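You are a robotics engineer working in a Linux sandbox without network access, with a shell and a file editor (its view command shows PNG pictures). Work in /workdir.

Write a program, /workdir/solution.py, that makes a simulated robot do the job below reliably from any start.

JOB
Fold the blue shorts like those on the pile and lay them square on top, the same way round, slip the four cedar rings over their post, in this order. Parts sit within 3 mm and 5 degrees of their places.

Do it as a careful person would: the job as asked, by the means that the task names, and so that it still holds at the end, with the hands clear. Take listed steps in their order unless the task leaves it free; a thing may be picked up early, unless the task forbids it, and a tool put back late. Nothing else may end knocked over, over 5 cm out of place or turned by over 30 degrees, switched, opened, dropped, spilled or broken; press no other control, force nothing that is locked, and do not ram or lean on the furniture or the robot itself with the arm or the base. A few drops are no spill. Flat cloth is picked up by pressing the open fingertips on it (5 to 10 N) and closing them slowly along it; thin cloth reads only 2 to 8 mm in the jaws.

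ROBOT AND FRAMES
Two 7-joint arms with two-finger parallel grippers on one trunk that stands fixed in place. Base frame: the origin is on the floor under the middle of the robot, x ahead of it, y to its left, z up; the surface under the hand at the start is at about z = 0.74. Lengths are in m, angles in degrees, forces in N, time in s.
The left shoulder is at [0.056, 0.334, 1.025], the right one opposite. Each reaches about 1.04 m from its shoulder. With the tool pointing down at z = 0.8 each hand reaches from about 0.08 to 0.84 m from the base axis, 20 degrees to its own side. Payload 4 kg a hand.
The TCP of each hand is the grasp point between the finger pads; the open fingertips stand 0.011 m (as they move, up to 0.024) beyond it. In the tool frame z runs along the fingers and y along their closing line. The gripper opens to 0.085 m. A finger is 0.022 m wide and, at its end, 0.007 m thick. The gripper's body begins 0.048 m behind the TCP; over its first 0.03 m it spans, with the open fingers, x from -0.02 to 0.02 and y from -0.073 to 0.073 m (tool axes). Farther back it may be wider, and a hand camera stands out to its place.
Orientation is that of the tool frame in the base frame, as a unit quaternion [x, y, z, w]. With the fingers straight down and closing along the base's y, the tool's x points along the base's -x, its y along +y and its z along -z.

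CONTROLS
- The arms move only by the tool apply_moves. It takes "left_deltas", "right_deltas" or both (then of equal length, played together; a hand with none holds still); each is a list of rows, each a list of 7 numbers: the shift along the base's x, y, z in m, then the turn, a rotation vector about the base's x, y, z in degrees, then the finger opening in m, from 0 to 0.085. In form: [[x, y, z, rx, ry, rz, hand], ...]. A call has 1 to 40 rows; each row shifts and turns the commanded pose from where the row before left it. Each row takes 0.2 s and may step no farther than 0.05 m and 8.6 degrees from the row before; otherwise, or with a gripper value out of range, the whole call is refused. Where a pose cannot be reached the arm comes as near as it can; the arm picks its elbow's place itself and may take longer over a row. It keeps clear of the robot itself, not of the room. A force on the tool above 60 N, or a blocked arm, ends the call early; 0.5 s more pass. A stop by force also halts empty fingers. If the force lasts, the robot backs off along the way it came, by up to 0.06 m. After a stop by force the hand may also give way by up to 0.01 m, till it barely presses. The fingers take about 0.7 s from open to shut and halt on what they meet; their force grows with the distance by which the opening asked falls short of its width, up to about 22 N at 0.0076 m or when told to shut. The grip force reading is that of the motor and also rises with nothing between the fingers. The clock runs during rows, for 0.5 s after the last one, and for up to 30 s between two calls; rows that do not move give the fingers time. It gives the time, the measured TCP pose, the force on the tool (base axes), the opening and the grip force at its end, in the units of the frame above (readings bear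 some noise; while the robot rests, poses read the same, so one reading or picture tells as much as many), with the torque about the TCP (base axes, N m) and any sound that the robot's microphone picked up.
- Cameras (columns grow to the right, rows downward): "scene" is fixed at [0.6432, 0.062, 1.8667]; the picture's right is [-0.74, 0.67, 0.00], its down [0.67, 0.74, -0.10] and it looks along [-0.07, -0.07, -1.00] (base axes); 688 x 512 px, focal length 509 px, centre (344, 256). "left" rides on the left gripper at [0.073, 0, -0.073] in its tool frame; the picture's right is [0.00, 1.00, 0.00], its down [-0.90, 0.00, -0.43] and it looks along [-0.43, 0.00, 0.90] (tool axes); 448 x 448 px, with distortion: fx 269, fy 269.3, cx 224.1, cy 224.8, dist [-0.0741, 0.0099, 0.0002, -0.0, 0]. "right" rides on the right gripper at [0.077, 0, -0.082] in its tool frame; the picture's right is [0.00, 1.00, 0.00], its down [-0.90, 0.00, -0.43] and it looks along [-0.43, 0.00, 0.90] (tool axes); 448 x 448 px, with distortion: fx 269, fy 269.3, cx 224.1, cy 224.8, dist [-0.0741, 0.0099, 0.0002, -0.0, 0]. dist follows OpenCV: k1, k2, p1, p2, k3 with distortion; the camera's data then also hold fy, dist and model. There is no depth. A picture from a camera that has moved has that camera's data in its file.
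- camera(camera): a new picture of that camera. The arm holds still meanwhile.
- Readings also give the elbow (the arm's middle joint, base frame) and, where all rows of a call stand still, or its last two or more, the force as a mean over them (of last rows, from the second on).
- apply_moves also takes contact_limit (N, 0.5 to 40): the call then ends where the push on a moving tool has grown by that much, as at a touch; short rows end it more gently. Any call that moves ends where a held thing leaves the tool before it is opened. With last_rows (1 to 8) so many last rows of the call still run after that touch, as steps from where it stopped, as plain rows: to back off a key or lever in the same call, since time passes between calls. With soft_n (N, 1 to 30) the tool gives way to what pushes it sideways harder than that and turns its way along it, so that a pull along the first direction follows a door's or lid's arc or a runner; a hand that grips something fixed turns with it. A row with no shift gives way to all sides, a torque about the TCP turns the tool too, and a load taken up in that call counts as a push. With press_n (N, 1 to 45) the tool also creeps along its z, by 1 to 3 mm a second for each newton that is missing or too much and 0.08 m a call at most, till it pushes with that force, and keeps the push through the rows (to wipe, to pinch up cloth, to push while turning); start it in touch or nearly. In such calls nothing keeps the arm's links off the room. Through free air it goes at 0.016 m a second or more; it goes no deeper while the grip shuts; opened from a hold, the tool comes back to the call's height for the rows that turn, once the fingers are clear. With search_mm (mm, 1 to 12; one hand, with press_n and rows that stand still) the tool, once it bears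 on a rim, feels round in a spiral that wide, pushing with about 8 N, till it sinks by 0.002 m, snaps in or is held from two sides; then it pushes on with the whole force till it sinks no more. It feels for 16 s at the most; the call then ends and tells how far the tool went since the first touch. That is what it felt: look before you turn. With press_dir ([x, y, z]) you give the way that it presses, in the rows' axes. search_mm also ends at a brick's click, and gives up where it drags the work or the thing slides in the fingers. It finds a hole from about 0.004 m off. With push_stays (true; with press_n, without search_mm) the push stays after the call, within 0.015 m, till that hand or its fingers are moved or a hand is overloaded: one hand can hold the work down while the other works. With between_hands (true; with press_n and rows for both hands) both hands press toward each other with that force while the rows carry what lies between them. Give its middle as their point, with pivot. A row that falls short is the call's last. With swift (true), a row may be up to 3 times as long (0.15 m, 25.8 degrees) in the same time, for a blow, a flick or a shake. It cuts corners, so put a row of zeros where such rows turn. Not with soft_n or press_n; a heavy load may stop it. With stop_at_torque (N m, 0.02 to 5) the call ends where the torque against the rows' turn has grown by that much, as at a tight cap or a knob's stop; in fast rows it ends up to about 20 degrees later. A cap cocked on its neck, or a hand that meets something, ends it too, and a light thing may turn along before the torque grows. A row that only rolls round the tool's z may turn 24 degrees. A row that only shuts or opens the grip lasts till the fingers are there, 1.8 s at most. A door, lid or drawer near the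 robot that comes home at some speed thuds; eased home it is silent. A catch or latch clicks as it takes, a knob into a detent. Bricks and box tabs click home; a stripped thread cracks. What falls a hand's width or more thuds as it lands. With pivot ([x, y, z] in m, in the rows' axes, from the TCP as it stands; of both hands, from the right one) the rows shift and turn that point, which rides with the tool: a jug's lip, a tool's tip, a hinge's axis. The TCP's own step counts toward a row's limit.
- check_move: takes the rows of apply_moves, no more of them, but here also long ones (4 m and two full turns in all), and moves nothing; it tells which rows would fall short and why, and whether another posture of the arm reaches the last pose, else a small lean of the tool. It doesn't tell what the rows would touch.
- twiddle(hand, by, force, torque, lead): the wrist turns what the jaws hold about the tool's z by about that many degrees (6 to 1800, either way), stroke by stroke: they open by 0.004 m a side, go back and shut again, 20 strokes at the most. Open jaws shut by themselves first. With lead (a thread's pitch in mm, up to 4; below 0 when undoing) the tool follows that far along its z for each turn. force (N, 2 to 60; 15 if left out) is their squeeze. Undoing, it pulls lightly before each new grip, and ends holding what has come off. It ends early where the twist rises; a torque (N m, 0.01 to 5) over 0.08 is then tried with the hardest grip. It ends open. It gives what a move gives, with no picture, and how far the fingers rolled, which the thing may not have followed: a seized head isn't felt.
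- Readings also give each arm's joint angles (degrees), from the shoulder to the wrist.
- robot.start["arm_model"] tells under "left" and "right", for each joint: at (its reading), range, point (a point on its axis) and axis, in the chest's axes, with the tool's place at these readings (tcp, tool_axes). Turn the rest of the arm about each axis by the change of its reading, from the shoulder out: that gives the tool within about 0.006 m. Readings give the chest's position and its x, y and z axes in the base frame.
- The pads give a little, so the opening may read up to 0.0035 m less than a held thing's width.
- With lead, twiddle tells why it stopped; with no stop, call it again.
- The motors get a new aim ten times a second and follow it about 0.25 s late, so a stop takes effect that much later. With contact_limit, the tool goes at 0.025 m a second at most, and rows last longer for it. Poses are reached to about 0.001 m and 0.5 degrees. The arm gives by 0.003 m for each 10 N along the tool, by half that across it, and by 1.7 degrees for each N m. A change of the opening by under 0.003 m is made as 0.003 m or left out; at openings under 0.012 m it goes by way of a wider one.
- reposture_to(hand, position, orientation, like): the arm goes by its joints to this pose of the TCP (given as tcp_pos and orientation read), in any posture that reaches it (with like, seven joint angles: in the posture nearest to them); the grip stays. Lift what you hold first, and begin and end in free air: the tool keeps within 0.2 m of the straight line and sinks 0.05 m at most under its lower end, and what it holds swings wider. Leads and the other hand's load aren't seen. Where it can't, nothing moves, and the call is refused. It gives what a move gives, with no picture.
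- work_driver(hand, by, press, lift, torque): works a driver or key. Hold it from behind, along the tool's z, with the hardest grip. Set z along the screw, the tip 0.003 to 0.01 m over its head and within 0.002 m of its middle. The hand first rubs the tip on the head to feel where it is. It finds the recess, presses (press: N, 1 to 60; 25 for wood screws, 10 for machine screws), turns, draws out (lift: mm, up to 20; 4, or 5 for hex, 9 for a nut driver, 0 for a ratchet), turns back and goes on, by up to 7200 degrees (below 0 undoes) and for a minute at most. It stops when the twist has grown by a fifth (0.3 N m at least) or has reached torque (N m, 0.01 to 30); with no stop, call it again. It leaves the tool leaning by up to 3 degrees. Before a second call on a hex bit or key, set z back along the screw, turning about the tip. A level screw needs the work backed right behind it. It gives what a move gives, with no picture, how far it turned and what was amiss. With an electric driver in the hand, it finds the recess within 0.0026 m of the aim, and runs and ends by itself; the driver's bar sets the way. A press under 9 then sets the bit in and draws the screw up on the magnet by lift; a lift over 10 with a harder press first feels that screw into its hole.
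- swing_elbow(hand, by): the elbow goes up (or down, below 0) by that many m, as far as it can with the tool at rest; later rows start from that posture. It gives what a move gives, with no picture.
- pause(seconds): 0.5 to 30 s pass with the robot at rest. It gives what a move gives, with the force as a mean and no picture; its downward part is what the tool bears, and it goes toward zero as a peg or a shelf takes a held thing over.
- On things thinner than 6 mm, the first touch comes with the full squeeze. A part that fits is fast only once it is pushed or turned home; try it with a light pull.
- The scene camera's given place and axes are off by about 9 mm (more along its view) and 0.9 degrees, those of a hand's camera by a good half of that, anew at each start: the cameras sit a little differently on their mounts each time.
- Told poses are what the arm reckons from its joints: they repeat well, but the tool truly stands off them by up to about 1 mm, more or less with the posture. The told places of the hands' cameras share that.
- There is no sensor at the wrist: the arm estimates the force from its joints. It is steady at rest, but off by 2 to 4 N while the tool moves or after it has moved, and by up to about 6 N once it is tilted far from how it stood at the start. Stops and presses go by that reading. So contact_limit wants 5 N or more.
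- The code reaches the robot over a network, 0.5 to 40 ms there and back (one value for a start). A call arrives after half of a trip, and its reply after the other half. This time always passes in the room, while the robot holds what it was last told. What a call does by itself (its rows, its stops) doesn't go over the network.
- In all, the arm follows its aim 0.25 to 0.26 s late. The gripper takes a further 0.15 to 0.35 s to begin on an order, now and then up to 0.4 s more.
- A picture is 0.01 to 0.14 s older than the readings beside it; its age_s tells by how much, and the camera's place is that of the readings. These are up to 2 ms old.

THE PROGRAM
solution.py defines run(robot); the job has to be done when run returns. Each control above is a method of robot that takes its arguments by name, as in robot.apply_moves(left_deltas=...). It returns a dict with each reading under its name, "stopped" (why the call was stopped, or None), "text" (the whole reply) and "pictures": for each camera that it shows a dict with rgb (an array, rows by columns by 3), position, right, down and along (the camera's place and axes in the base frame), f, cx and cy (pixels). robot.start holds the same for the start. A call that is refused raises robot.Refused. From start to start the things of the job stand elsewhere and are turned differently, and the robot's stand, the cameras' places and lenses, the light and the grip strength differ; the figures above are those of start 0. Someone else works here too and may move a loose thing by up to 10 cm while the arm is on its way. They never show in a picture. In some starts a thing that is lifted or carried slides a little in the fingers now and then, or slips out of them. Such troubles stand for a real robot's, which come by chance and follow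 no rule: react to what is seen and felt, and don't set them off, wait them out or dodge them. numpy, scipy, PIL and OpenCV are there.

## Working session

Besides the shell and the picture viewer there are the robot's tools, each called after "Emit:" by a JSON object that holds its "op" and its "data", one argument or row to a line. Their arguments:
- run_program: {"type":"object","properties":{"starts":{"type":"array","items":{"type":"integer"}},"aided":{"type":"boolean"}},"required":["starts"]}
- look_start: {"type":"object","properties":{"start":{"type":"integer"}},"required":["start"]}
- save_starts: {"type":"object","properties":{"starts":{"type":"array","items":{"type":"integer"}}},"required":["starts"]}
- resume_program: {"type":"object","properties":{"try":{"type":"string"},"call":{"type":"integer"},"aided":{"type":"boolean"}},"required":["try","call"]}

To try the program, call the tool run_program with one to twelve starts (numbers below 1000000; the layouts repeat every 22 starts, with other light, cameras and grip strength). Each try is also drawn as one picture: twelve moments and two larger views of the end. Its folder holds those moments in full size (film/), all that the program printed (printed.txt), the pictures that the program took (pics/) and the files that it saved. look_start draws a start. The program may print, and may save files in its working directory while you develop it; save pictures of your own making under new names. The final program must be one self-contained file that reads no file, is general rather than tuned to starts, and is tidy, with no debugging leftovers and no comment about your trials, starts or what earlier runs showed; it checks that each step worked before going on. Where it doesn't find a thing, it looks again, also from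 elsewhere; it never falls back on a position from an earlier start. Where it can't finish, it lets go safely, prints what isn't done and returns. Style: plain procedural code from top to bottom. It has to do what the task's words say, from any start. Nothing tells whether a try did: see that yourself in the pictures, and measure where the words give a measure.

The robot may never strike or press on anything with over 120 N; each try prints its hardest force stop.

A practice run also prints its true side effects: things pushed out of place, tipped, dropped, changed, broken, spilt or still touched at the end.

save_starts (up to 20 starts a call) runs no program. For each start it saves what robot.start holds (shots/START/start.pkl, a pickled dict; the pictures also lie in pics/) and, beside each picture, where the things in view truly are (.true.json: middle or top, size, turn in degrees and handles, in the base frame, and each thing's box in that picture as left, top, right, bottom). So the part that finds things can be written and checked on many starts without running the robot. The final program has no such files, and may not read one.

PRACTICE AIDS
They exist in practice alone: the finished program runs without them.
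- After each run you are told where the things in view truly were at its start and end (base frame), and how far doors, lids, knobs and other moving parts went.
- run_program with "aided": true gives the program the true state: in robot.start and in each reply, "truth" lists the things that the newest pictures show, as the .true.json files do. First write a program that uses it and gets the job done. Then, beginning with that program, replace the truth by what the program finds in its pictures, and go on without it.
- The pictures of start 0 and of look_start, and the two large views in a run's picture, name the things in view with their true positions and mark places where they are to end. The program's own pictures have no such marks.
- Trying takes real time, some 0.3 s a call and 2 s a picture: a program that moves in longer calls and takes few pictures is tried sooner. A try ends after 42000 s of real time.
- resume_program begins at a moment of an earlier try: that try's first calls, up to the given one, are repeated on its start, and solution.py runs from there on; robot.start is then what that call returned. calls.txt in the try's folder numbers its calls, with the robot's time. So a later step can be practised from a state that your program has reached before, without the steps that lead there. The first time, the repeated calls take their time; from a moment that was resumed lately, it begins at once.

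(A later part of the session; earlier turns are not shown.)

```bash
cd /workdir; cat src/c.py; cat src/l.py
```

```text
# ---------------------------------------------------------------- seeing the cloth

def sample(view, name, points):
    cells = np.atleast_2d((points[..., :2] - view["points"][0, 0, :2]) / CELL).astype(np.float32)
    return cv2.remap(view[name].astype(np.float32), cells[..., 1], cells[..., 0], cv2.INTER_LINEAR,
                     borderMode=cv2.BORDER_REPLICATE).reshape(points.shape[:-1])


def evenly(points, step):
    """Evenly spaced points round a closed line."""
    points = np.vstack([points, points[:1]])
    run = np.r_[0, np.cumsum(np.linalg.norm(np.diff(points, axis=0), axis=1))]
    return np.stack([np.interp(np.arange(0, run[-1], step), run, column) for column in points.T], 1)


def read_cloth(points, rgb, part):
    """What later steps want to know of a piece of cloth; its edge runs anticlockwise."""
    contour = max(cv2.findContours(part.astype(np.uint8), cv2.RETR_EXTERNAL, cv2.CHAIN_APPROX_NONE)[0], key=len)
    mask = cv2.fillPoly(np.zeros(part.shape, np.uint8), [contour], 1)
    edge = gaussian_filter1d(points[contour[:, 0, 1], contour[:, 0, 0]], 1, axis=0, mode="wrap")
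    edge = edge if np.cross(edge, np.roll(edge, -1, 0))[:, 2].sum() > 0 else edge[::-1]
    distance = cv2.distanceTransform(1 - mask, cv2.DIST_L2, 5) - cv2.distanceTransform(mask, cv2.DIST_L2, 5)
    return dict(points=points, rgb=rgb, mask=mask, edge=evenly(edge, CELL), middle=points[mask > 0].mean(0),
                area=mask.sum() * CELL ** 2, distance=cv2.GaussianBlur(distance, (0, 0), 1) * CELL,
                shade=np.log(cv2.GaussianBlur(rgb.sum(-1), (0, 0), 0.5) + 20))


def look(centre, height=0.55, thickness=0.005, pile=False):
    """The cloth near a point, pieced together from as many pictures as it needs. The pile is left out unless asked for."""
    points = grid(at(centre, TABLE + thickness), 0.6, CELL)
    rgb, known, cloth = np.zeros(points.shape, np.float32), np.zeros(points.shape[:2], bool), np.zeros(points.shape[:2], bool)
    target = centre
    for attempt in range(5):
        picture = glance(nearest(target), at(target, TABLE), height)
        colour, seen = colours(picture, points)
        fresh = seen & ~known
        found = blue(colour) & blue(colours(picture, at(points, TABLE + 0.002))[0]) & (off_table(points, -0.03) == 0)
        if not pile:
            eye, _ = mounted(picture)
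            behind = points + (eye - points) * (PILE_HEIGHT - thickness) / (eye[2] - TABLE - thickness)
            found &= (on_pile(points, 0.012) == 0) & (on_pile(behind, 0.012) == 0)
        overlap = seen & found & cloth
        colour *= np.median(rgb[overlap] / (colour[overlap] + 1), axis=0) if overlap.sum() > 200 else 1
        rgb[fresh], cloth[fresh], known = colour[fresh], found[fresh], known | seen
        parts = blobs(opened(cloth, 0.04 if pile else 0.004, CELL), 0.008 / CELL ** 2)
        if not parts:
            return None
        part = parts[0]
        if pile:
            core = min(parts, key=lambda part: span(points[part], centre).min())
            part = opened(cloth, 0.004, CELL) & (cv2.dilate(core.astype(np.uint8), disk(0.02, CELL)) > 0)
        unseen = blobs((cv2.dilate(part.astype(np.uint8), disk(0.006, CELL)) > 0) & ~known, 20)
        if not unseen:
            break
        target = points[unseen[0]].mean(0)
    return read_cloth(points, rgb, part)


def placed(shape, origin, ahead):
    shape = np.asarray(shape)
    return origin + shape[..., :1] * ahead - shape[..., 1:] * leftward(ahead)


def fit_shape(view, shape, headings, middle=None):
    """Where an outline fits the cloth best: origin, direction, its distances from the cloth's edge, and the edge's from it."""
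    rim = evenly(shape, 0.004)

    def misfit(pose):
        return np.hypot(sample(view, "distance", placed(rim, at(pose), way(pose[2]))), 0.003).sum()

    fits = []
    for angle in headings:
        pose = at((view["middle"] if middle is None else middle) - placed(rim, 0, way(angle)).mean(0), angle)
        simplex = pose + np.vstack([np.zeros(3), np.diag([0.015, 0.015, 8])])
        fits.append(minimize(misfit, pose, method="Nelder-Mead", options=dict(initial_simplex=simplex, xatol=0.02, fatol=1e-4)))
    pose = min(fits, key=lambda fit: fit.fun).x
    origin, ahead = at(pose, TABLE), way(pose[2])
    apart = span(view["edge"][::3, None], placed(rim, origin, ahead))
    return origin, ahead, apart.min(0), apart.min(1)


def bends(edge, reach):
    """How sharply the edge turns at each point: above zero at corners, below in notches."""
    n = int(reach / CELL)
    before, after = edge - np.roll(edge, n, 0), np.roll(edge, -n, 0) - edge
    return np.degrees(np.arctan2(np.cross(before, after)[:, 2], dot(before, after)))


def inwards(edge):
    return unit(leftward(np.roll(edge, -12, 0) - np.roll(edge, 12, 0)))


def leave(view, start, direction):
    """Where a line from a point on the cloth leaves it."""
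    line = start + np.arange(0, 0.6, 0.001)[:, None] * direction
    return line[np.argmax(sample(view, "distance", line) > 0)]


def stitching(view, points, across, width=0.005, depth=0.05):
    """How much each point looks like part of a thin dark line, with cloth equally bright on both sides."""
    middle = sample(view, "shade", points)
    a, b = (sample(view, "shade", points + side * width * across) for side in (1, -1))
    return np.clip((np.minimum(a, b) - middle - 0.1 * abs(a - b)) / depth, -0.3, 1) * (np.maximum(a, b) - middle < 0.38)


def best_path(gain):
    """The rows and columns of the smooth path down a table of gains that has the greatest sum, and that sum."""
    total, came = np.zeros(gain.shape), np.zeros(gain.shape, int)
    for k in range(1, len(gain)):
        options = [0 * total[k], np.roll(total[k - 1], 1) - 0.4, total[k - 1], np.roll(total[k - 1], -1) - 0.4]
        came[k], total[k] = np.argmax(options, 0), np.max(options, 0) + gain[k]
    path = [np.unravel_index(total.argmax(), total.shape)]
    while came[path[-1]]:
        path.append((path[-1][0] - 1, (path[-1][1] + came[path[-1]] - 2) % gain.shape[1]))
    return tuple(np.transpose(path[::-1])), total.max()


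def find_band(view):
    """Points along the waistband's seam, with the band on their left: a faint line runs 24 mm out, and an edge 40 mm out."""
    best, steps = (4, None), np.arange(-0.38, 0.38, CELL)
    for along in way(np.arange(0, 360, 15)):
        points = view["middle"] + steps[:, None, None] * along + steps[:, None] * leftward(along)
        inside, shade = sample(view, "distance", points) < -0.001, sample(view, "shade", points)
        seam, faint = (cv2.blur(stitching(view, points, leftward(along), *size) * inside, (1, 5)) for size in ((0.01, 0.08), (0.006, 0.03)))
        step = np.clip(abs(np.roll(shade, 2, 1) - np.roll(shade, -2, 1)) / 0.12 - 0.7, 0, 1)
        faint, edge, broken = (np.roll(cv2.dilate(cv2.blur(sign, (1, 5)), np.ones((1, wide))), -out, 1)
                               for sign, wide, out in ((faint, 3, 12), (step, 5, 20), (step, 5, 9)))
        gain = seam * (0.3 + 0.35 * edge + 0.35 * faint) + 0.15 * (edge + faint) - 0.4 * broken - 0.38
        path, total = best_path((gain - ~(inside & np.roll(inside, -14, 1)))[::2])
        best = max(best, (total, points[::2][path]), key=lambda found: found[0])
    return None if best[1] is None else gaussian_filter1d(best[1], 2, axis=0, mode="nearest")


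def find_middle_seam(view, band, along):
    """Where the middle seam meets the band (an index) and its direction, or None."""
    starts, options = np.stack([band, band + CELL * along], 1).reshape(-1, 1, 3), []
    for angle in np.arange(-111, -68, 1.5):
        down = way(heading(along) + angle).repeat(2, 0)[:, None]
        lines = starts + np.arange(0.012, 0.14, CELL)[:, None] * down
        beside = np.ptp([sample(view, "shade", lines + offset * leftward(down)) for offset in (-0.013, -0.007, 0.007, 0.013)], axis=0)
        scores = (stitching(view, lines, leftward(down), 0.006, 0.04) * np.clip(2.3 - beside / 0.08, 0, 1)).mean(1)
        options.append((scores.max(), scores.argmax() // 2, down[scores.argmax(), 0]))
    score, k, down = max(options, key=lambda option: option[0])
    return (k, down) if score > 0.38 else None


def find_corners(view):
    """The corners of the outline: point, way inward, and how likely (up to 1) it is a flat, sewn corner, not a fold or a twist."""
    edge = view["edge"]
    sharp = gaussian_filter1d(bends(edge, 0.025), 2, mode="wrap")
    peaks = (sharp > 35) & (sharp >= np.max([np.roll(sharp, k) for k in range(-15, 16)], 0)) & (on_pile(edge, 0.03) == 0)
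    smooth = gaussian_filter1d(edge, 3, axis=0, mode="wrap")
    inward = unit(leftward(np.roll(smooth, -5, 0) - np.roll(smooth, 5, 0)))[:, None]
    line = stitching(view, smooth[:, None] + np.arange(0.013, 0.029, 0.001)[:, None] * inward, inward)
    hem = gaussian_filter1d(line, 8, axis=0, mode="wrap").max(1)
    sewn = np.clip((np.maximum(np.roll(hem, 18), np.roll(hem, -18)) - 0.1) / 0.2, 0, 1) * (sharp > 50)
    sewn -= np.clip((bends(edge, 0.08) - 128) / 15, 0, 1.5)
    return [(edge[k], inwards(edge)[k], sewn[k]) for k in (np.flatnonzero(peaks) if peaks.sum() > 2 else range(0, len(edge), 60))]


def find_waist(view, corners):
    """The visible waistband, its middle seam, and those of its ends that lie at the outline. Or None.

    Each end is a point to pinch and the direction to close along; sides tells how the side seams run from them.
    The band is whole if neither end is folded away. If one is tucked under, tucked has its pinch inside of the flap.
    """
    band = find_band(view)
    if band is None or len(band) < 22:
        return None
    along = unit(gaussian_filter1d(np.gradient(band, axis=0), 8, axis=0))
    run, seam, ends, sides = np.r_[0, np.cumsum(span(band[1:], band[:-1]))], find_middle_seam(view, band, along), [], []
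    if seam and max(run[seam[0]], run[-1] - run[seam[0]]) > WAIST / 2 + 0.012:
        seam = None
    for k, inner, sense in ((0, 8, -1), (-1, -9, 1)):
        direction, out = sense * along[inner], leftward(along[inner])
        room = WAIST / 2 - abs(run[k] - run[seam[0]]) if seam else WAIST - run[-1]
        options = []
        for point, inward, _ in corners:
            beyond, aside = (point - band[k]) @ direction, (point - band[k]) @ out - 0.04
            in_line = abs(aside) < 0.04 + 0.35 * over(beyond, 0) and inward @ direction < 0.3
            joined = sample(view, "distance", np.linspace(band[inner] + 0.02 * out, point + 0.028 * inward, 20)).max() < 0
            if -0.035 < beyond < min(room + 0.045, 0.15 if seam else 0.11) and in_line and joined:
                options.append((min(beyond, room) - 1.5 * abs(aside), point + 0.028 * inward, inward))
        beyond = (leave(view, band[inner] + 0.024 * out, direction) - band[k]) @ direction
        if beyond < 0.05:
            options.append((beyond + 0.01, band[k] + (beyond - 0.023) * direction + 0.021 * out, direction))
        if run[-1] > 0.27:
            options.append((-1, band[k] + min((WAIST - run[-1]) / 2 - 0.015, 0.025) * direction + 0.021 * out, direction))
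        if options:
            ends.append(max(options, key=lambda option: option[0])[1:])
            if not seam or span(ends[-1][0], band[seam[0]]) > 0.13:
                sides.append((ends[-1][0], unit(0.25 * direction - out)))
    middle = band[seam[0]] if seam else np.mean([point for point, _ in ends] or band, 0)
    whole = len(ends) == 2 and all(0.122 < span(point, middle) < 0.2 for point, _ in ends)
    tucked = seam and len(ends) == 2 and not whole and span(ends[0][0], ends[1][0]) > 0.21 and [
        (point + 0.022 * unit(middle - point) * (span(point, middle) < 0.122), closing) for point, closing in ends]
    return dict(band=band, ends=ends, sides=sides, whole=whole, tucked=tucked, seam=seam and (middle, seam[1]))


def roughness(view, a, b):
    """How much the cloth is creased or missing along a straight line."""
    line = np.linspace(a, b, int(span(a, b) / CELL))[8:-8]
    shade, outside = gaussian_filter1d(sample(view, "shade", line), 1.5), sample(view, "distance", line) > -0.004
    return np.minimum(over(abs(np.diff(shade)), 0.012), 0.04)[~outside[1:]].sum() + 0.012 * outside.sum()


def find_legs(view, middle, down):
    """The inner corners of both hems, left and right of the middle seam, if the legs lie flat. Or None."""
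    edge = view["edge"]
    along, across = (edge - middle) @ down, (edge - middle) @ leftward(down)
    crotch = np.argmin(along + 2 * abs(across) + (along < 0.2))
    if along[crotch] > LENGTH - 0.03 or abs(across[crotch]) > 0.07:
        return None
    found = []
    for side in (1, -1):
        run = (crotch + side * np.arange(130)) % len(edge)
        corner = run[np.argmax(along[run] - side * across[run])]
        hem = unit(edge[(corner + side * 50) % len(edge)] - edge[corner])
        if not LENGTH - 0.06 < along[corner] < LENGTH + 0.03 or hem @ leftward(down) * side < 0.8:
            return None
        found.append(edge[corner])
    apart = found[0] - found[1]
    return found if apart @ leftward(down) < 0.14 and abs(apart @ down) < 0.035 else None


# ---------------------------------------------------------------- planning two-handed moves

def on_berth(points, margin):
    return on_pile(points, margin, now["berth"])


def behind_trunk(hand, p):
    """How far points lie where the arm would have to reach through the robot's own trunk."""
    d = p - shoulder(hand)
    return over(-0.27 * SIDE[hand] * d[..., 1], d[..., 0])


def strain(hand, p, closing=None):
    """How far points on the table are beyond the easy reach of fingers that close along a direction."""
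    d = at(p - shoulder(hand))
    along = 0 if closing is None else dot(d, closing)
    across = np.sqrt(over(dot(d, d), along ** 2))
    return over(np.sqrt(along ** 2 + over(across, 0.26) ** 2 + 0.008), 0.70) + over(0.34, span(d, 0)) + behind_trunk(hand, p)


def least_lean(hand, p, closing=None):
    """The fingers' direction at points where the tool closes level along a direction and leans as little as it can."""
    d = p - shoulder(hand)
    aside = 0 * d if closing is None else dot(d, closing)[..., None] * closing
    far = np.linalg.norm(d - aside, axis=-1, keepdims=True)
    short = (dot(d, d)[..., None] + WRIST ** 2 - 0.72 ** 2) / (2 * WRIST * far)
    lean = np.clip(np.arcsin(np.clip(d[..., 2:] / far, -1, 1)) + np.arcsin(np.clip(short, -1, 1)), 0, 1.6)
    return np.sin(lean) * unit(at(d - aside)) - np.cos(lean) * UP


def crowding(places, fingers=None):
    """How much too close the arms come with the hands at these places and their fingers in these directions."""
    limbs = []
    for hand in HANDS:
        tcp = places[hand] - shoulder(hand)
        wrist = tcp - WRIST * (fingers[hand] if fingers else least_lean(hand, places[hand]))
        elbow = elbow_for(wrist)
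        points = [tcp + part * (wrist - tcp) for part in (0.12, 0.4, 0.7, 1)] + [(wrist + elbow) / 2, elbow, elbow / 2, 0 * elbow]
        limbs.append((shoulder(hand) + np.stack(points, -2)).astype(np.float32))
    radii = np.float32([0.075, 0.085] + [0.095] * 6)
    apart = np.linalg.norm(limbs[0][..., :, None, :] - limbs[1][..., None, :, :], axis=-1) - radii - radii[:, None]
    return over(0, apart.min((-1, -2))) + over(places["right"][..., 1], places["left"][..., 1])


def taking_cost(a, b):
    """The cost of taking the cloth at point a with the left hand and at b with the right one."""
    cost = 6 * crowding({"left": at(a, TABLE + 0.06), "right": at(b, TABLE + 0.06)})
    for hand, p in zip(HANDS, (a, b)):
        cost = cost + 8 * (strain(hand, p) + off_table(p, 0.03) + on_pile(p, 0.03)) + 0.4 * over(span(p, shoulder(hand)), 0.84)
    return cost


def plan_lay(lead, width, length, breadth, then):
    """The best way to lay down cloth that hangs from both hands, with lead on the left as they go forward.

    Returns the cost, the point between the hands at the end, and the direction of travel. The cloth trails by length
    and reaches out by breadth to each side; then(point) prices what is to be done with it next.
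    """
    depth, along, angle = np.meshgrid(np.arange(0.03, 0.6, 0.02), np.arange(-0.46, 0.6, 0.02), np.arange(0, 360, 7.5))
    place, forward = on_table(depth.ravel(), along.ravel()), way(angle.ravel())
    sides = {lead: width / 2, other(lead): -width / 2}

    def point(back, side, height=0.0):
        return place - back * forward + side * leftward(forward) + height * UP

    cost = 0
    for hand, side in sides.items():
        start, end = point(length, side), point(0, side)
        far, depth = span(start, shoulder(hand)), dot(start - now["table"][0], now["table"][1])
        cost += 8 * (strain(hand, end) + off_table(end, -0.07) + over(depth, 0.61) + over(0.36, far) + behind_trunk(hand, start))
        cost += 5 * over(far, 1.0) + 0.5 * over(span(point(length + 0.08, side), shoulder(hand)), 1.0)
        cost += 0.1 * over(span(end, shoulder(hand)), 0.7) + 0.5 * (off_table(end, 0.05) + on_berth(end, 0.06))
    for back in np.linspace(0, length, 4):
        for side, weight in ((-1, 0.3), (-0.65, 2), (0, 3), (0.65, 2), (1, 0.3)):
            p = point(back, side * (width / 2 + (breadth - width / 2) * min(0.3 + 1.3 * back / length, 1)))
            cost += weight * off_table(p, 0.02) + 0.03 * off_table(p, 0.08) + (0.4 if side else 5) * on_berth(p, 0.06)
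    for thing in now["things"]:
        cost += 3 * depth_in(thing["place"], place, forward, (-length - 0.1, 0.12), (-breadth - 0.07, breadth + 0.07))
    keep = np.argsort(cost)[:9000]
    place, forward, cost = place[keep], forward[keep], cost[keep]
    cost += then(point)
    for part in (0, 0.5, 1):
        cost += 1.5 * crowding({hand: point(part * length, side, part * length + 0.03) for hand, side in sides.items()})
    return cost.min(), place[cost.argmin()], forward[cost.argmin()]


def crossing_cost(left, right):
    """The cost of taking the halved shorts at both ends of their cross fold."""
    across = unit(right - left)
    places = {"left": at(left + 0.03 * across, TABLE + 0.03), "right": at(right - 0.04 * across, TABLE + 0.03)}
    fingers = {hand: unit(least_lean(hand, places[hand], across) + 0.15 * SIDE[hand] * across) for hand in HANDS}
    cost = 4 * crowding(places, fingers)
    for hand, p in places.items():
        roll, far = abs(wrap(heading(across) + 90 - outward(hand, p))), span(p, shoulder(hand))
        cost += 8 * strain(hand, p - 0.05 * SIDE[hand] * across, across) + 0.4 * over(far, 0.72)
        cost += 0.002 * over(roll, 70)
    return cost


def plan_halving(lead):
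    """Lay the shorts hanging from their middle line, hems in the lead hand, where they can be taken and put on the pile."""
    def then(point):
        rim = [point(*p) for p in ((0, -0.245), (0.18, -0.225), (0.24, 0.02), (0.245, 0.255), (0, 0.23), (0, 0))]
        return crossing_cost(point(0, 0.005), point(0.24, 0.03)) + sum(3 * (off_table(p, 0.02) + on_berth(p, 0.05)) for p in rim)

    return plan_lay(lead, 0.42, 0.25, 0.24, then)


def halving_cost(lead, middle, hems):
    """The cost of taking the flat shorts by the hems with the lead hand, and by the waist's middle with the other."""
    down = unit(hems - middle)
    places = {lead: at(hems, TABLE + 0.03), other(lead): at(middle + 0.03 * down, TABLE + 0.03)}
    closings = {lead: leftward(down), other(lead): down}
    cost = 4 * crowding(places, {hand: least_lean(hand, places[hand], closings[hand]) for hand in HANDS})
    return cost + sum(8 * strain(h, places[h], closings[h]) + 0.4 * over(span(places[h], shoulder(h)), 0.72) for h in HANDS)


def plan_spreading(lead, line=None):
    """Lay the shorts hanging from their waist where they can be halved next. The hands' line now has this heading."""
    def then(point):
        cost = np.minimum(*(halving_cost(hand, point(-0.02, 0), point(0.42, 0)) + now["halving"][hand][0] for hand in HANDS))
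        cost += 6 * (off_table(point(0, 0), 0.06) + off_table(point(0.45, 0), 0.09) + on_berth(point(0.45, 0), 0.1))
        return cost + (0 if line is None else 0.0006 * abs(wrap(heading(SIDE[lead] * (point(0, 1) - point(0, 0))) - line)))

    return plan_lay(lead, 0.30, 0.44, 0.29, then)


def plan_opening(lead, width, holder):
    """Lay the shorts hanging from two corners so that their waist can be taken and spread next.

    If they hang from a side seam, the waistband trails from the hand named as holder; else it lies aslant at the far end.
    """
    side = 1 if holder == lead else -1
    waist = ((0.335, side * (width / 2 + 0.03)), (0, side * width / 2))[::side] if holder else ((0.36, -0.02), (0.17, 0.23))

    def then(point):
        ends = [point(*end) for end in waist]
        return np.minimum(*(0.6 * taking_cost(*ends[::SIDE[hand]]) + now["spreading"][hand][0] for hand in HANDS))

    return plan_lay(lead, width, 0.42, max(0.23, width / 2 + 0.05), then)


def plan_folding():
    """Plan where the shorts are halved and spread, for each hand as the lead. Returns the least cost."""
    now["halving"] = {hand: plan_halving(hand) for hand in HANDS}
    now["spreading"] = {hand: plan_spreading(hand) for hand in HANDS}
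    return min(plan[0] for plan in now["spreading"].values())


def plan_unfolding():
    """Plan all lays, also those that come before the spreading: for each lead, and each hand at the waist."""
    plan_folding()
    now["openings"] = {(lead, holder): plan_opening(lead, 0.43, holder) for lead in HANDS for holder in (None, *HANDS)}


def part_way(pose, goal, part):
    """The pile's pose when it has gone this part of the way to a goal."""
    ahead = way(heading(pose[1]) + part * wrap(heading(goal[1]) - heading(pose[1])))
    middle = (1 - part) * placed(PILE_MIDDLE, *pose) + part * placed(PILE_MIDDLE, *goal)
    return middle - placed(PILE_MIDDLE, 0, ahead), ahead


def barred(goal):
    """Whether the shorts lie in the pile's way to a goal."""
    return np.any([on_pile(now["shorts"][::15, None], 0.03, part_way(now["pile"], goal, part)) for part in (0.5, 1)], (0, 1))


def stacking_cost(pose):
    """The cost of laying the shorts on the pile with both hands, if the pile lay so."""
    cost = 0
    for hand, right in zip(HANDS, (0.06, 0.22)):
        start, end = placed((0.32, right), *pose), placed((0.015, right), *pose)
        cost += 8 * (strain(hand, end) + over(0.42, span(end, shoulder(hand))) + over(dot(start - now["table"][0], now["table"][1]), 0.61))
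        cost += 8 * (over(span(start, shoulder(hand)), 1.0) + behind_trunk(hand, start))
        cost += 0.004 * over(abs(wrap(heading(pose[1]) - outward(hand, end))), 90)
    return cost


def choose_berth():
    """The pose for the pile in which both hands reach over it and there is room to fold the shorts beside it."""
    start, shifts = now["pile"], np.arange(-0.5, 0.5, 0.02)
    depth, along, roll = (values.ravel() for values in np.meshgrid(shifts, shifts, np.arange(-90, 91, 7.5)))
    middle, ahead = placed(PILE_MIDDLE, *start) + on_table(depth, along) - on_table(0, 0), way(heading(start[1]) + roll)
    goal, far = (middle - placed(PILE_MIDDLE, 0, ahead), ahead), np.hypot(depth, along)
    cost = stacking_cost(goal) + 0.1 * (far > 0.01) + 0.6 * far + 0.0025 * abs(roll) + 0.002 * over(abs(roll), 200 * far)
    cost += 8 * np.minimum(*(over(span(middle, shoulder(hand)), 0.88) for hand in HANDS))
    cost += sum(16 * off_table(placed(corner, *goal), 0.015) for corner in PILE[[0, 1, 7, 9]])
    cost += 0.2 * barred(goal)
    options = []
    for lane in shifts[1::2]:
        k = np.argmin(cost + (abs(along - lane) > 0.001) * 9)
        if cost[k] < cost.min() + 0.5:
            now["berth"] = goal[0][k], goal[1][k]
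            options.append((cost[k] + plan_folding(), now["berth"]))
    return min(options, key=lambda option: option[0])[1]
```

```bash
cd /workdir; cat src/b.py; cat src/s.py; cat sc.py; cat dry.py; cat ed.py
```

```text
# ---------------------------------------------------------------- moving the pile

def look_at_pile(height=0.5):
    return look(placed(PILE_MIDDLE, *now["pile"]), height, now["height"], pile=True)


def find_pile(view):
    """Note where a view shows the pile, even if the shorts touch it. False if its outline does not fit."""
    if view:
        headings = heading(now["pile"][1]) + np.array([-20, 0, 20])
        origin, ahead, apart, _ = fit_shape(view, now["outline"], headings, placed(PILE_MIDDLE, *now["pile"]))
        if np.median(apart) < 0.008:
            now["pile"] = origin, ahead
            return True
    return False


def pile_offset(goal):
    """The shift of the pile's middle and the turn that lead to a goal."""
    return placed(PILE_MIDDLE, *goal) - placed(PILE_MIDDLE, *now["pile"]), wrap(heading(goal[1]) - heading(now["pile"][1]))


def pile_error(goal):
    shift, roll = pile_offset(goal)
    return np.hypot(span(shift, 0), 0.003 * roll)


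def drag(goal):
    """Press the open fingertips on the bare pile and draw it toward a pose."""
    shift, roll = pile_offset(goal)
    part = min(1, 30 / max(abs(roll), 1))
    start = at(placed(PILE_MIDDLE, *now["pile"]), TABLE + PILE_HEIGHT)
    hand = nearest(start, start + part * shift)
    closing = outward(hand, start + 0.3 * part * shift) + 90 - 0.3 * part * roll
    poses = []
    for k in np.linspace(0, part, 4):
        rotation = level(hand, start + k * shift + 0.03 * UP, way(closing + 1.2 * k * roll))
        poses.append((start + k * shift - tip_offset(rotation, 0.08), rotation, 0.08, 3))
    p, rotation = poses[0][:2]
    rest(other(hand))
    travel(hand, p + 0.1 * UP, reaching(hand, p + 0.1 * UP, rotation))
    go(hand, p + 0.015 * UP, rotation, 0.08)
    go(hand, p - 0.006 * UP, contact_limit=6)
    sunk = (position(hand) - p)[2] * UP
    move({hand: [(q + sunk, *others) for q, *others in poses[:1] + poses]}, step=0.015, press_n=26, press_dir=[0, 0, -1])
    rise(hand)
    now["pile"] = part_way(now["pile"], goal, part)
    return True


def prodding(hand, start, end, normal):
    """A rotation in which the shut fingertips push the pile's side while the rest of the hand stays clear of it. Or None."""
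    out = outward(hand, end)
    for lean in range(0, 65, 8):
        for skew in (0, -25, 25):
            for camera in (way(out), normal, -normal):
                rotation = frame(turn(way(out + skew - 90), lean).apply(-UP), camera)
                offset = tip_offset(rotation, 0)
                body = rotation.apply(hand_corners(0)[4:]) - offset
                if ((body[:, 2] > np.where(body @ normal > -0.005, 0.06, 0.004)).all() and abs(wrap(yaw_of(rotation) - out)) < 140
                        and all(slack(hand, p - offset, rotation) > 0 for p in (start, end))):
                    return rotation
    return None


def work_left(goal, shift, roll):
    """How much pushing these offsets from a goal need. What lies too far out is hard to bring back, and turning drives it out."""
    middle = placed(PILE_MIDDLE, *goal)
    arm = at(middle - shoulder(nearest(middle)))
    beyond = over(-dot(shift, unit(arm)) + 0.0006 * abs(roll) + 0.15 * abs(dot(shift, leftward(unit(arm)))), 0)
    return np.hypot(span(shift, 0), 0.003 * roll) + 2 * beyond * (span(arm, 0) > 0.64)


def plan_pushes(goal):
    """Straight pushes on the pile's sides, the best first: the work left, start, end, the side's normal, the pile's new pose."""
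    side, part, slant = (values.ravel() for values in np.meshgrid(range(4), np.linspace(0, 1, 11), (-20, -10, 0, 10, 20)))
    first, last = (placed(PILE_SIDES[side, k], *now["pile"]) for k in (0, 1))
    start, normal = first + part[:, None] * (last - first), -leftward(unit(last - first))
    along, arm = way(heading(normal) + slant), start - placed(PILE_MIDDLE, *now["pile"])
    shift, roll = pile_offset(goal)
    turned, slips, ends = 0 * part, 0 * part, []
    for length in np.arange(0.004, 0.17, 0.004):
        lever = span(arm, 0)[:, None] * way(heading(arm) + turned)
        spin = np.cross(lever, along)[:, 2] / (PILE_GYRATION ** 2 + dot(arm, arm))
        slips += 0.0002 * over(abs(wrap(heading(along - spin[:, None] * leftward(lever)) - heading(normal) - turned)), 25)
        turned = turned + np.degrees(0.004 * spin)
        moved = length * along + arm - span(arm, 0)[:, None] * way(heading(arm) + turned)
        work = np.maximum(*(work_left(goal, shift - k * moved, roll - k * turned) for k in (1, 1.15)))
        ends.append((work + slips + 0.1 * length, length + 0 * part, turned, *moved.T))
    ends = np.array(ends)
    works, lengths, turned, *moved = ends[ends[:, 0].argmin(0), :, range(len(part))].T
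    for k in np.argsort(works):
        ahead = way(heading(now["pile"][1]) + turned[k])
        origin = start[k] - arm[k] + np.transpose(moved)[k] - placed(PILE_MIDDLE, 0, ahead)
        yield works[k], start[k] - 0.035 * along[k], start[k] + (lengths[k] - 0.008) * along[k], normal[k], (origin, ahead)


def push(goal):
    """Give the pile the best push toward a pose that a hand can make."""
    obstacles = np.vstack([now["shorts"], *(thing["place"] for thing in now["things"])])
    for work, start, end, normal, pose in plan_pushes(goal):
        worthwhile = work < work_left(goal, *pile_offset(goal)) - 0.002 and (span(obstacles, start - 0.03 * normal) > 0.07).all()
        for hand in sorted(HANDS, key=lambda hand: span(end, shoulder(hand))) if worthwhile else []:
            rotation = prodding(hand, start, end, normal)
            if rotation is not None:
                start, end = (at(p, TABLE + 0.005) - tip_offset(rotation, 0) for p in (start, end))
                rest(other(hand))
                hover(hand, start, rotation)
                go(hand, start + 0.06 * UP, rotation, 0.0)
                if move({hand: [(start, None, None, 2), (end, None, None, int(span(start, end) / 0.02) + 1)]}):
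                    now["pile"] = pose
                back = position(hand) + 0.02 * unit(start - end)
                move({hand: [(back,), (back + 0.06 * UP, reaching(hand, back + 0.06 * UP, rotation))]})
                return True
    return False


def move_pile(goal, tolerance, bare):
    """Bring the pile to a pose, looking after each stroke.

    Pushing it from the side keeps its layers together. It is only drawn while it is bare, where no push would do.
    """
    for attempt in range(12):
        before, middle, shift = now["pile"], placed(PILE_MIDDLE, *now["pile"]), pile_offset(goal)[0]
        inward = span(middle, shoulder(nearest(middle))) - span(middle + shift, shoulder(nearest(middle)))
        strokes = [drag] if bare and inward > 0.06 else [push] + [drag] * int(bare and pile_error(goal) > 0.04)
        if pile_error(goal) < tolerance or not any(stroke(goal) for stroke in strokes):
            break
        if not any(find_pile(look_at_pile(height)) for height in (0.5, 0.58)) or pile_error(before) < 0.002:
            break
    return pile_error(goal) < 0.045


# ---------------------------------------------------------------- the table and what is on it

def brightening(pictures, normal, offsets, along):
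    """How strongly the pictures turn from dark to bright across a line, for each offset along its normal."""
    points = TABLE * UP + offsets[:, None, None] * normal + along[:, None] * leftward(normal)
    total = np.zeros(len(offsets))
    for picture in pictures:
        rgb, seen = colours(picture, points)
        shade = np.log(rgb.sum(-1) + 30)
        seen &= (rgb.max(-1) > 30) & ~blue(rgb)
        step = shade[4:] - shade[:-4]
        total[2:-2] += (np.sign(step) * np.clip(abs(step) - 0.15, 0, 0.5) * (seen[4:] & seen[:-4])).sum(1)
    return gaussian_filter1d(total, 1)


def find_table(first, later):
    """The middle of the table's front edge and the direction into the table. Its ends show only in later pictures."""
    offsets, angles = np.arange(0.3, 0.65, 0.004), np.arange(-70, 70.1, 1.0)
    scores = np.array([brightening(first, way(a), offsets, np.arange(-0.7, 0.7, 0.02)) for a in angles])
    best = np.unravel_index(scores.argmax(), scores.shape)
    ahead, front = way(angles[best[0]]), offsets[best[1]]
    middles, depths = np.arange(-0.45, 0.45, 0.004), front + np.arange(0.02, TABLE_DEPTH, 0.02)
    right = brightening(first + later, leftward(ahead), middles - TABLE_LENGTH / 2, -depths)
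    left = brightening(first + later, -leftward(ahead), -middles[::-1] - TABLE_LENGTH / 2, depths)[::-1]
    return at(front * ahead + bool(later) * middles[(left + right).argmax()] * leftward(ahead), TABLE), ahead


def on_table(depth, along):
    """The point so far into the table and so far to the left of its middle."""
    front, ahead = now["table"]
    return front + np.multiply.outer(depth, ahead) + np.multiply.outer(along, leftward(ahead))


def off_table(points, margin):
    """How far points lie outside the table top, shrunk by a margin."""
    front, ahead = now["table"]
    depth, along = dot(points - front, ahead), dot(points - front, leftward(ahead))
    return over(abs(depth - TABLE_DEPTH / 2), TABLE_DEPTH / 2 - margin) + over(abs(along), TABLE_LENGTH / 2 - margin)


def on_pile(points, margin, pose=None):
    return depth_in(points, *(pose or now["pile"]), (-margin, FOLDED_LENGTH + margin), (-FOLDED_WIDTH - margin, margin))


def scan(depth=0.21, shift=0.0):
    """Pictures along the whole table."""
    pictures = []
    for along in (0.57, 0.19, -0.19, -0.57):
        target = on_table(depth, along + shift)
        hand = nearest(target)
        pictures.append(glance(hand, target, 0.52, np.clip(wrap(heading(now["table"][1]) - outward(hand, target)), -60, 60)))
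    return pictures


def list_things(pictures):
    """The loose rings and the post in the pictures, each at the place given by the nearest of them."""
    things = []
    found = [wooden_things(picture, on_table(TABLE_DEPTH / 2, 0), 0.85) for picture in pictures]
    for kind in ("post", "ring"):
        seen = sorted(((span(p, picture["position"]), k, p) for k, picture in enumerate(pictures) for p in found[k][kind]),
                      key=lambda s: s[:2])
        for group in groups([s[2] for s in seen], 0.036):
            place = seen[group[0]][2]
            if all(span(place, t["place"]) > 0.07 for t in things if t["kind"] == "post"):
                things.append({"kind": kind, "place": place})
    return things


def every(kind):
    return [thing for thing in now["things"] if thing["kind"] == kind]


def find_things(pictures):
    """Find the post and the rings that are not yet on it, looking again from elsewhere while some are missing."""
    for depth, shift in ((0.21, 0), (0.42, -0.1), (0.12, 0.15), (None, None)):
        now["things"] = list_things(pictures)
        if len(every("post")) == 1 and len(every("ring")) >= 4 - now["threaded"]:
            return True
        if depth:
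            pictures += scan(depth, shift)
    return False


def find_blue(pictures):
    """The middles of the blue things on the table, the largest first."""
    points = grid(on_table(TABLE_DEPTH / 2, 0) + 0.015 * UP, 0.9, 0.006)
    votes = np.zeros(points.shape[:2])
    for picture in pictures:
        rgb, seen = colours(picture, points)
        votes += seen * np.where(blue(rgb), 1, -1.1)
    cloth = closed((votes > 0) & (off_table(points, 0) == 0), 0.006, 0.006).astype(np.uint8)
    parts = max((blobs(cv2.erode(cloth, disk(depth, 0.006)), 15) for depth in (0.03, 0.05, 0.07)), key=lambda parts: min(len(parts), 2))
    return [points[part].mean(0) for part in parts]


def survey():
    """Find the table, the rings, the post, the pile and the shorts, and calibrate both hands' cameras."""
    pictures = [dict(picture, camera=name, gap=OPEN) for name, picture in now["robot"].start["pictures"].items()]
    now.update(table=find_table(pictures, []), threaded=0)
    views = scan()
    now["table"] = find_table(pictures, views)
    find_things(views)
    for hand in HANDS[::-1]:
        rings = sorted(every("ring"), key=lambda ring: abs(span(ring["place"], shoulder(hand)) - 0.55))
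        if not any(calibrate(hand, ring["place"]) for ring in rings):
            return False
    now["table"] = find_table(pictures, views)
    find_things(views)
    places = find_blue(views)[:2]
    if len(places) < 2:
        places = find_blue(scan(0.4, 0.1))[:2]
    views = [view for view in (look(place, 0.45, PILE_HEIGHT - 0.004, pile=True) for place in places) if view]
    if len(views) < 2 or not every("post"):
        return False
    fits = [fit_shape(view, PILE, range(0, 360, 45)) for view in views]
    k = np.argmin([np.hstack(fit[2:]).max() for fit in fits])
    now.update(pile=fits[k][:2], outline=PILE, height=PILE_HEIGHT - 0.004, shorts=views[1 - k]["edge"])
    return np.percentile(np.hstack(fits[k][2:]), 90) < 0.015
import sys,re,glob,pickle,cv2,numpy as np
from fake import module
from multiprocessing import Pool
def job(d):
    m=module(); L=open(d+'/log.txt').read().split('\n'); out=[]; m.now.update(pickle.load(open(d+'/world.pkl','rb')))
    for i,l in enumerate(L):
        if l.startswith('< halve ['):
            try: j=next(j for j in range(i,len(L)) if L[j].startswith('VIEW'))
            except StopIteration: continue
            k=int(L[j].split()[1]); z=np.load(f'{d}/v{k:02d}.npz'); v=m.read_cloth(m.grid(z['origin']+[.6,.6,0],.6,m.CELL),z['rgb'].astype(np.float32),z['mask']>0)
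            o,a,r,e=m.fit_shape(v,m.HALVED,[m.heading(np.array(eval(l[8:])))]); E=(v['edge']-o)@np.c_[a,-m.leftward(a)]
            sd=np.array([-cv2.pointPolygonTest(np.float32(m.HALVED),tuple(map(float,p)),True) for p in E]); up=E[:,0]>.12
            W=[m.span(*(m.leave(v,m.placed((x,.1),o,a),s*m.leftward(a)) for s in (1,-1))) for x in (.21,.18,.15,0,-.19)]
            band=m.find_band(v); B=band is not None and (band-o)@np.c_[a,-m.leftward(a)]
            nx=next((x for x in L[j:] if x.startswith(('NEAT','> open','> spread'))),'')[:10]
            out.append(f"{d[5:].replace('start','')}:{k:2d} p90 {np.percentile(np.r_[r,e],90)*1000:2.0f} out waist {sd[up].max()*1000:3.0f} legs {sd[~up].max()*1000:3.0f} in {-sd.min()*1000:3.0f} W {np.round(np.array(W)*1000).astype(int)} far {E[:,0].max()*1000:.0f} band {band is not None and round(B[:,0].mean()*1000)} {nx}")
    return out
if __name__=='__main__':
    D=sorted(sum((glob.glob(f'runs/{a}*') for a in sys.argv[1:]),[]))
    with Pool(2) as p: print(*sum(p.map(job,D,1),[]),sep='\n')
# whole program incl. survey, in the local model
import sys; sys.path.insert(0,'/workdir')
from lab import *
from fake import truth0
def job(st):
    d=f'/tmp/x_start{st}'; os.system(f'rm -rf {d}'); os.makedirs(d); os.chdir(d)
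    m=module(); w=Sim(st,m,**KINDS[2]); x=pickle.load(open('/workdir/cache/heap3_3.pkl','rb')); put(w,x,m.at(np.array([t for t in truth0(st) if t['name']=='blue shorts'][0]['centre'])),w.A); m.STEPS=6
    fs=m.find_shorts; n=[0]
    def find(*a):
        n[0]+=1; o,q=w.pile; l=np.cross(UP,q); w.c.box(1,o+q*.13-l*.093+.74*UP,q,(.13,.093,.031),.004); w.c.box(2,o+q*.095-l*.145+.74*UP,q,(.095,.145,.03),.004)
        if n[0]==3: c,p,f=min(m.now['spreading'].values(),key=lambda c:c[0]); w.c.flat(p,-f); w.c.settle()
        return fs(*a)
    m.find_shorts=find; sl=m.slide
    def slide(*a): w.wipe=True; sl(*a); w.wipe=False; w.att[a[0]].clear()
    m.slide=slide; m.run(w); print(st,w.warn)
pmap(job,[int(a) for a in sys.argv[1:]])
def sub(f,a,b):
    s=open(f).read(); assert s.count(a)==1,(f,a,s.count(a)); open(f,'w').write(s.replace(a,b))
def cut(f,first,last,new):
    s=open(f).read(); i=s.index(first); j=s.index(last,i) if last else len(s); open(f,'w').write(s[:i]+new+s[j:])
```

```bash
cd /workdir; cat nv.py; export OMP_NUM_THREADS=1; python nv.py 026 | tail -20; python sc.py 026 025
```

```text
# every judged stack of a run: strip before, and the top view after, in the pile's frame, with the judge's numbers
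import sys,re,glob,pickle,cv2,numpy as np
from fake import module
from multiprocessing import Pool
def job(d):
    m=module(); L=open(d+'/log.txt').read().split('\n'); out=[]; m.now.update(pickle.load(open(d+'/world.pkl','rb')))
    def view(k):
        z=np.load(f'{d}/v{k:02d}.npz'); P=m.grid(z['origin']+[.6,.6,0],.6,m.CELL); return m.read_cloth(P,z['rgb'].astype(np.float32),z['mask']>0)
    def draw(v,o,a,rx,ry,S=1000):
        X=np.arange(rx[1],rx[0],-1/S); Y=np.arange(*ry,1/S); P=m.placed(np.stack(np.broadcast_arrays(X[:,None],Y[None,:]),-1),o,a)
        s=v['shade']; hp=s-cv2.GaussianBlur(s,(0,0),4); g=np.clip(150+hp*300+(s-np.median(s[v['mask']>0]))*130,0,255); g[v['mask']==0]=235; v['g']=g
        return cv2.cvtColor(m.sample(v,'g',P).astype(np.uint8),cv2.COLOR_GRAY2BGR),lambda p:np.round(np.c_[(p[:,1]-ry[0])*S,(rx[1]-p[:,0])*S]).astype(np.int32)
    for i,l in enumerate(L):
        if l.startswith('PILEPOSE'):
            o,a=[np.array(eval(x)) for x in re.findall(r'\[.*?\]',l)]; V=[x for x in L[:i] if x.startswith('VIEW')][-1].split(); k=int(V[1]); v=view(k); bare=view(k-1); band=m.find_band(v)
            loc=lambda p:(p-o)@np.c_[a,-m.leftward(a)]
            E=loc(v['edge']); B=loc(bare['edge']); box=lambda E:np.round(1000*np.r_[-E[:,0].min(),E[:,0].max()-.26,-E[:,1].min(),E[:,1].max()-.294]).astype(int)
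            beyond=np.minimum(np.c_[-E,E-(.26,.294)].max(1),m.sample(bare,'distance',v['edge'])); sl=np.hypot(*np.gradient(cv2.GaussianBlur(v['shade'],(0,0),1.5)))
            cr=sl[m.depth_in(v['points'],o,a,(.03,.2),(-.19,-.05))>0].mean()
            name=f"{d.split('start')[-1]}/{k}"
            txt=f"{name:8} {L[i-2][5]} seen n/f/l/r {box(E)} bare {box(B)} beyond {beyond.max()*1000:.0f} crease {cr:.3f} band {band is not None and round(1000*(loc(band)[:,0].mean()+.04-.26))}"
            im,px=draw(v,o,a,(-.06,.33),(-.05,.35),800); cv2.polylines(im,[px(m.PILE)],True,(0,0,255),1)
            if band is not None: cv2.polylines(im,[px(loc(band))],False,(0,200,0),1)
            cv2.putText(im,name+' '+L[i-2][5],(2,14),0,.5,(200,0,0),1,cv2.LINE_AA)
            st=[x for x in L[:i] if x.startswith('> stack')][-1]; o2,a2=[np.array(eval(x)) for x in re.findall(r'\[.*?\]',st)[:2]]
            im2,px=draw(view(k-2),o2,a2,(-.26,.29),(-.04,.33),800*.39/.55); cv2.polylines(im2,[px(m.HALVED)],True,(0,0,255),1)
            out.append((txt,np.hstack([cv2.resize(im2,(210,312)),cv2.resize(im,(320,312))])))
    return out
if __name__=='__main__':
    D=sorted(sum((glob.glob(f'runs/{a}*') for a in sys.argv[1:]),[]))
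    with Pool(2) as p: R=sum(p.map(job,D,1),[])
    print(*[r[0] for r in R],sep='\n'); ims=[r[1] for r in R]; ims+=[ims[0]*0]*(-len(ims)%3); cv2.imwrite('v/a.png',np.vstack([np.hstack(ims[k:k+3]) for k in range(0,len(ims),3)]))
5000/10  T seen n/f/l/r [ 2 18  2 -5] bare [ 5 10  6  0] beyond 10 crease 0.013 band -3
5001/10  F seen n/f/l/r [ 4 20  1 -3] bare [3 5 5 2] beyond 19 crease 0.018 band -34
5001/17  F seen n/f/l/r [42 35 34 28] bare [3 5 5 2] beyond 39 crease 0.029 band -177
5002/10  F seen n/f/l/r [ 7 37 24  1] bare [ 5 12  9  4] beyond 29 crease 0.012 band -7
5002/18  T seen n/f/l/r [ 8  4  4 -1] bare [7 8 8 4] beyond 3 crease 0.018 band -12
5003/10  T seen n/f/l/r [ 7  6  3 -1] bare [ 7 10  7  3] beyond 3 crease 0.011 band -8
5004/10  F seen n/f/l/r [ 3 70 64  4] bare [6 7 6 4] beyond 64 crease 0.015 band 19
5005/9   F seen n/f/l/r [  0  44 121  -1] bare [5 8 6 4] beyond 118 crease 0.013 band 32
5005/16  T seen n/f/l/r [ 8 10 11 -1] bare [6 8 6 4] beyond 11 crease 0.007 band -11
5006/9   F seen n/f/l/r [ 7 27  2  1] bare [5 7 6 4] beyond 23 crease 0.011 band -10
5007/23  F seen n/f/l/r [  3  43 118  -1] bare [5 6 5 2] beyond 113 crease 0.029 band 4
5008/18  F seen n/f/l/r [ 1 35 84 -3] bare [2 2 1 2] beyond 83 crease 0.020 band -6
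5009/9   T seen n/f/l/r [ 6  5  8 -1] bare [7 7 7 4] beyond 7 crease 0.008 band -10
5010/8   T seen n/f/l/r [ 4 11  2 -2] bare [6 7 5 3] beyond 6 crease 0.018 band -14
025_100: 7 p90 34 out waist  31 legs  56 in  29 W [222 242 260 304 317] far 258 band 88 > open_out
025_100:12 p90 12 out waist  13 legs   7 in  23 W [174 191 207 255 276] far 263 band 219 NEAT True
025_101:16 p90  9 out waist   5 legs  15 in  15 W [199 209 227 270 268] far 255 band 200 NEAT True
025_105: 7 p90 17 out waist  49 legs  16 in  17 W [245 266 257 267 276] far 241 band 205 NEAT False
025_105:15 p90  7 out waist  12 legs   8 in  11 W [186 208 224 270 269] far 262 band 216 NEAT True
025_108:13 p90  7 out waist   4 legs  10 in  14 W [196 215 229 258 275] far 251 band 204 NEAT False
025_109: 6 p90  7 out waist   4 legs   7 in  16 W [184 206 223 262 275] far 254 band 205 NEAT False
025_89: 8 p90 19 out waist  13 legs  24 in  11 W [205 225 240 286 288] far 248 band 210 NEAT False
025_90:14 p90  8 out waist   1 legs  15 in  10 W [189 206 222 269 285] far 250 band 205 NEAT False
025_91:10 p90 22 out waist  40 legs  62 in  39 W [236 237 240 257 109] far 247 band 212 NEAT True
025_93: 6 p90  7 out waist   3 legs   9 in  14 W [189 210 225 266 275] far 252 band 206 NEAT True
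025_95:10 p90  8 out waist   8 legs  12 in   7 W [198 218 234 269 271] far 253 band 205 NEAT False
025_95:18 p90  8 out waist   5 legs   8 in  10 W [196 216 229 270 278] far 250 band 206 
025_98:10 p90 16 out waist  39 legs   3 in  21 W [238 250 237 257 269] far 239 band 205 NEAT False
026_5000: 8 p90  6 out waist   3 legs   9 in  15 W [196 211 225 268 279] far 253 band 208 NEAT True
026_5001: 8 p90 14 out waist  32 legs   9 in  16 W [195 213 233 241 251] far 282 band 190 NEAT False
026_5001:15 p90 14 out waist  24 legs  17 in  24 W [220 225 241 288 267] far 258 band 100 NEAT False
026_5002: 8 p90 18 out waist  48 legs  16 in  22 W [207 252 273 252 281] far 236 band 189 NEAT False
026_5002:16 p90 22 out waist  53 legs  12 in  24 W [218 270 268 252 272] far 235 band 14 NEAT True
026_5003: 8 p90  7 out waist   7 legs  10 in  11 W [193 214 229 272 270] far 257 band 208 NEAT True
026_5004: 8 p90 13 out waist  15 legs  12 in  22 W [208 220 243 274 281] far 241 band 210 NEAT False
026_5005: 7 p90 13 out waist   5 legs  16 in  17 W [192 209 228 279 274] far 255 band 213 NEAT False
026_5005:14 p90  7 out waist   7 legs   8 in  12 W [199 215 230 274 278] far 253 band 210 NEAT True
026_5006: 7 p90 14 out waist  43 legs  15 in  15 W [224 259 269 269 270] far 243 band 202 NEAT False
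026_5007:19 p90 15 out waist  15 legs  17 in  18 W [211 220 234 283 268] far 253 band 201 NEAT False
026_5008:16 p90 23 out waist  60 legs  13 in  27 W [219 274 276 269 249] far 238 band 100 NEAT False
026_5009: 7 p90  8 out waist   5 legs  10 in   9 W [187 213 228 274 265] far 255 band 203 NEAT True
026_5010: 6 p90 11 out waist   6 legs  12 in  21 W [195 213 230 267 282] far 244 band 107 NEAT True
026_5011: 7 p90 24 out waist  46 legs  24 in  23 W [235 262 263 276 272] far 243 band 206 > open_out
```

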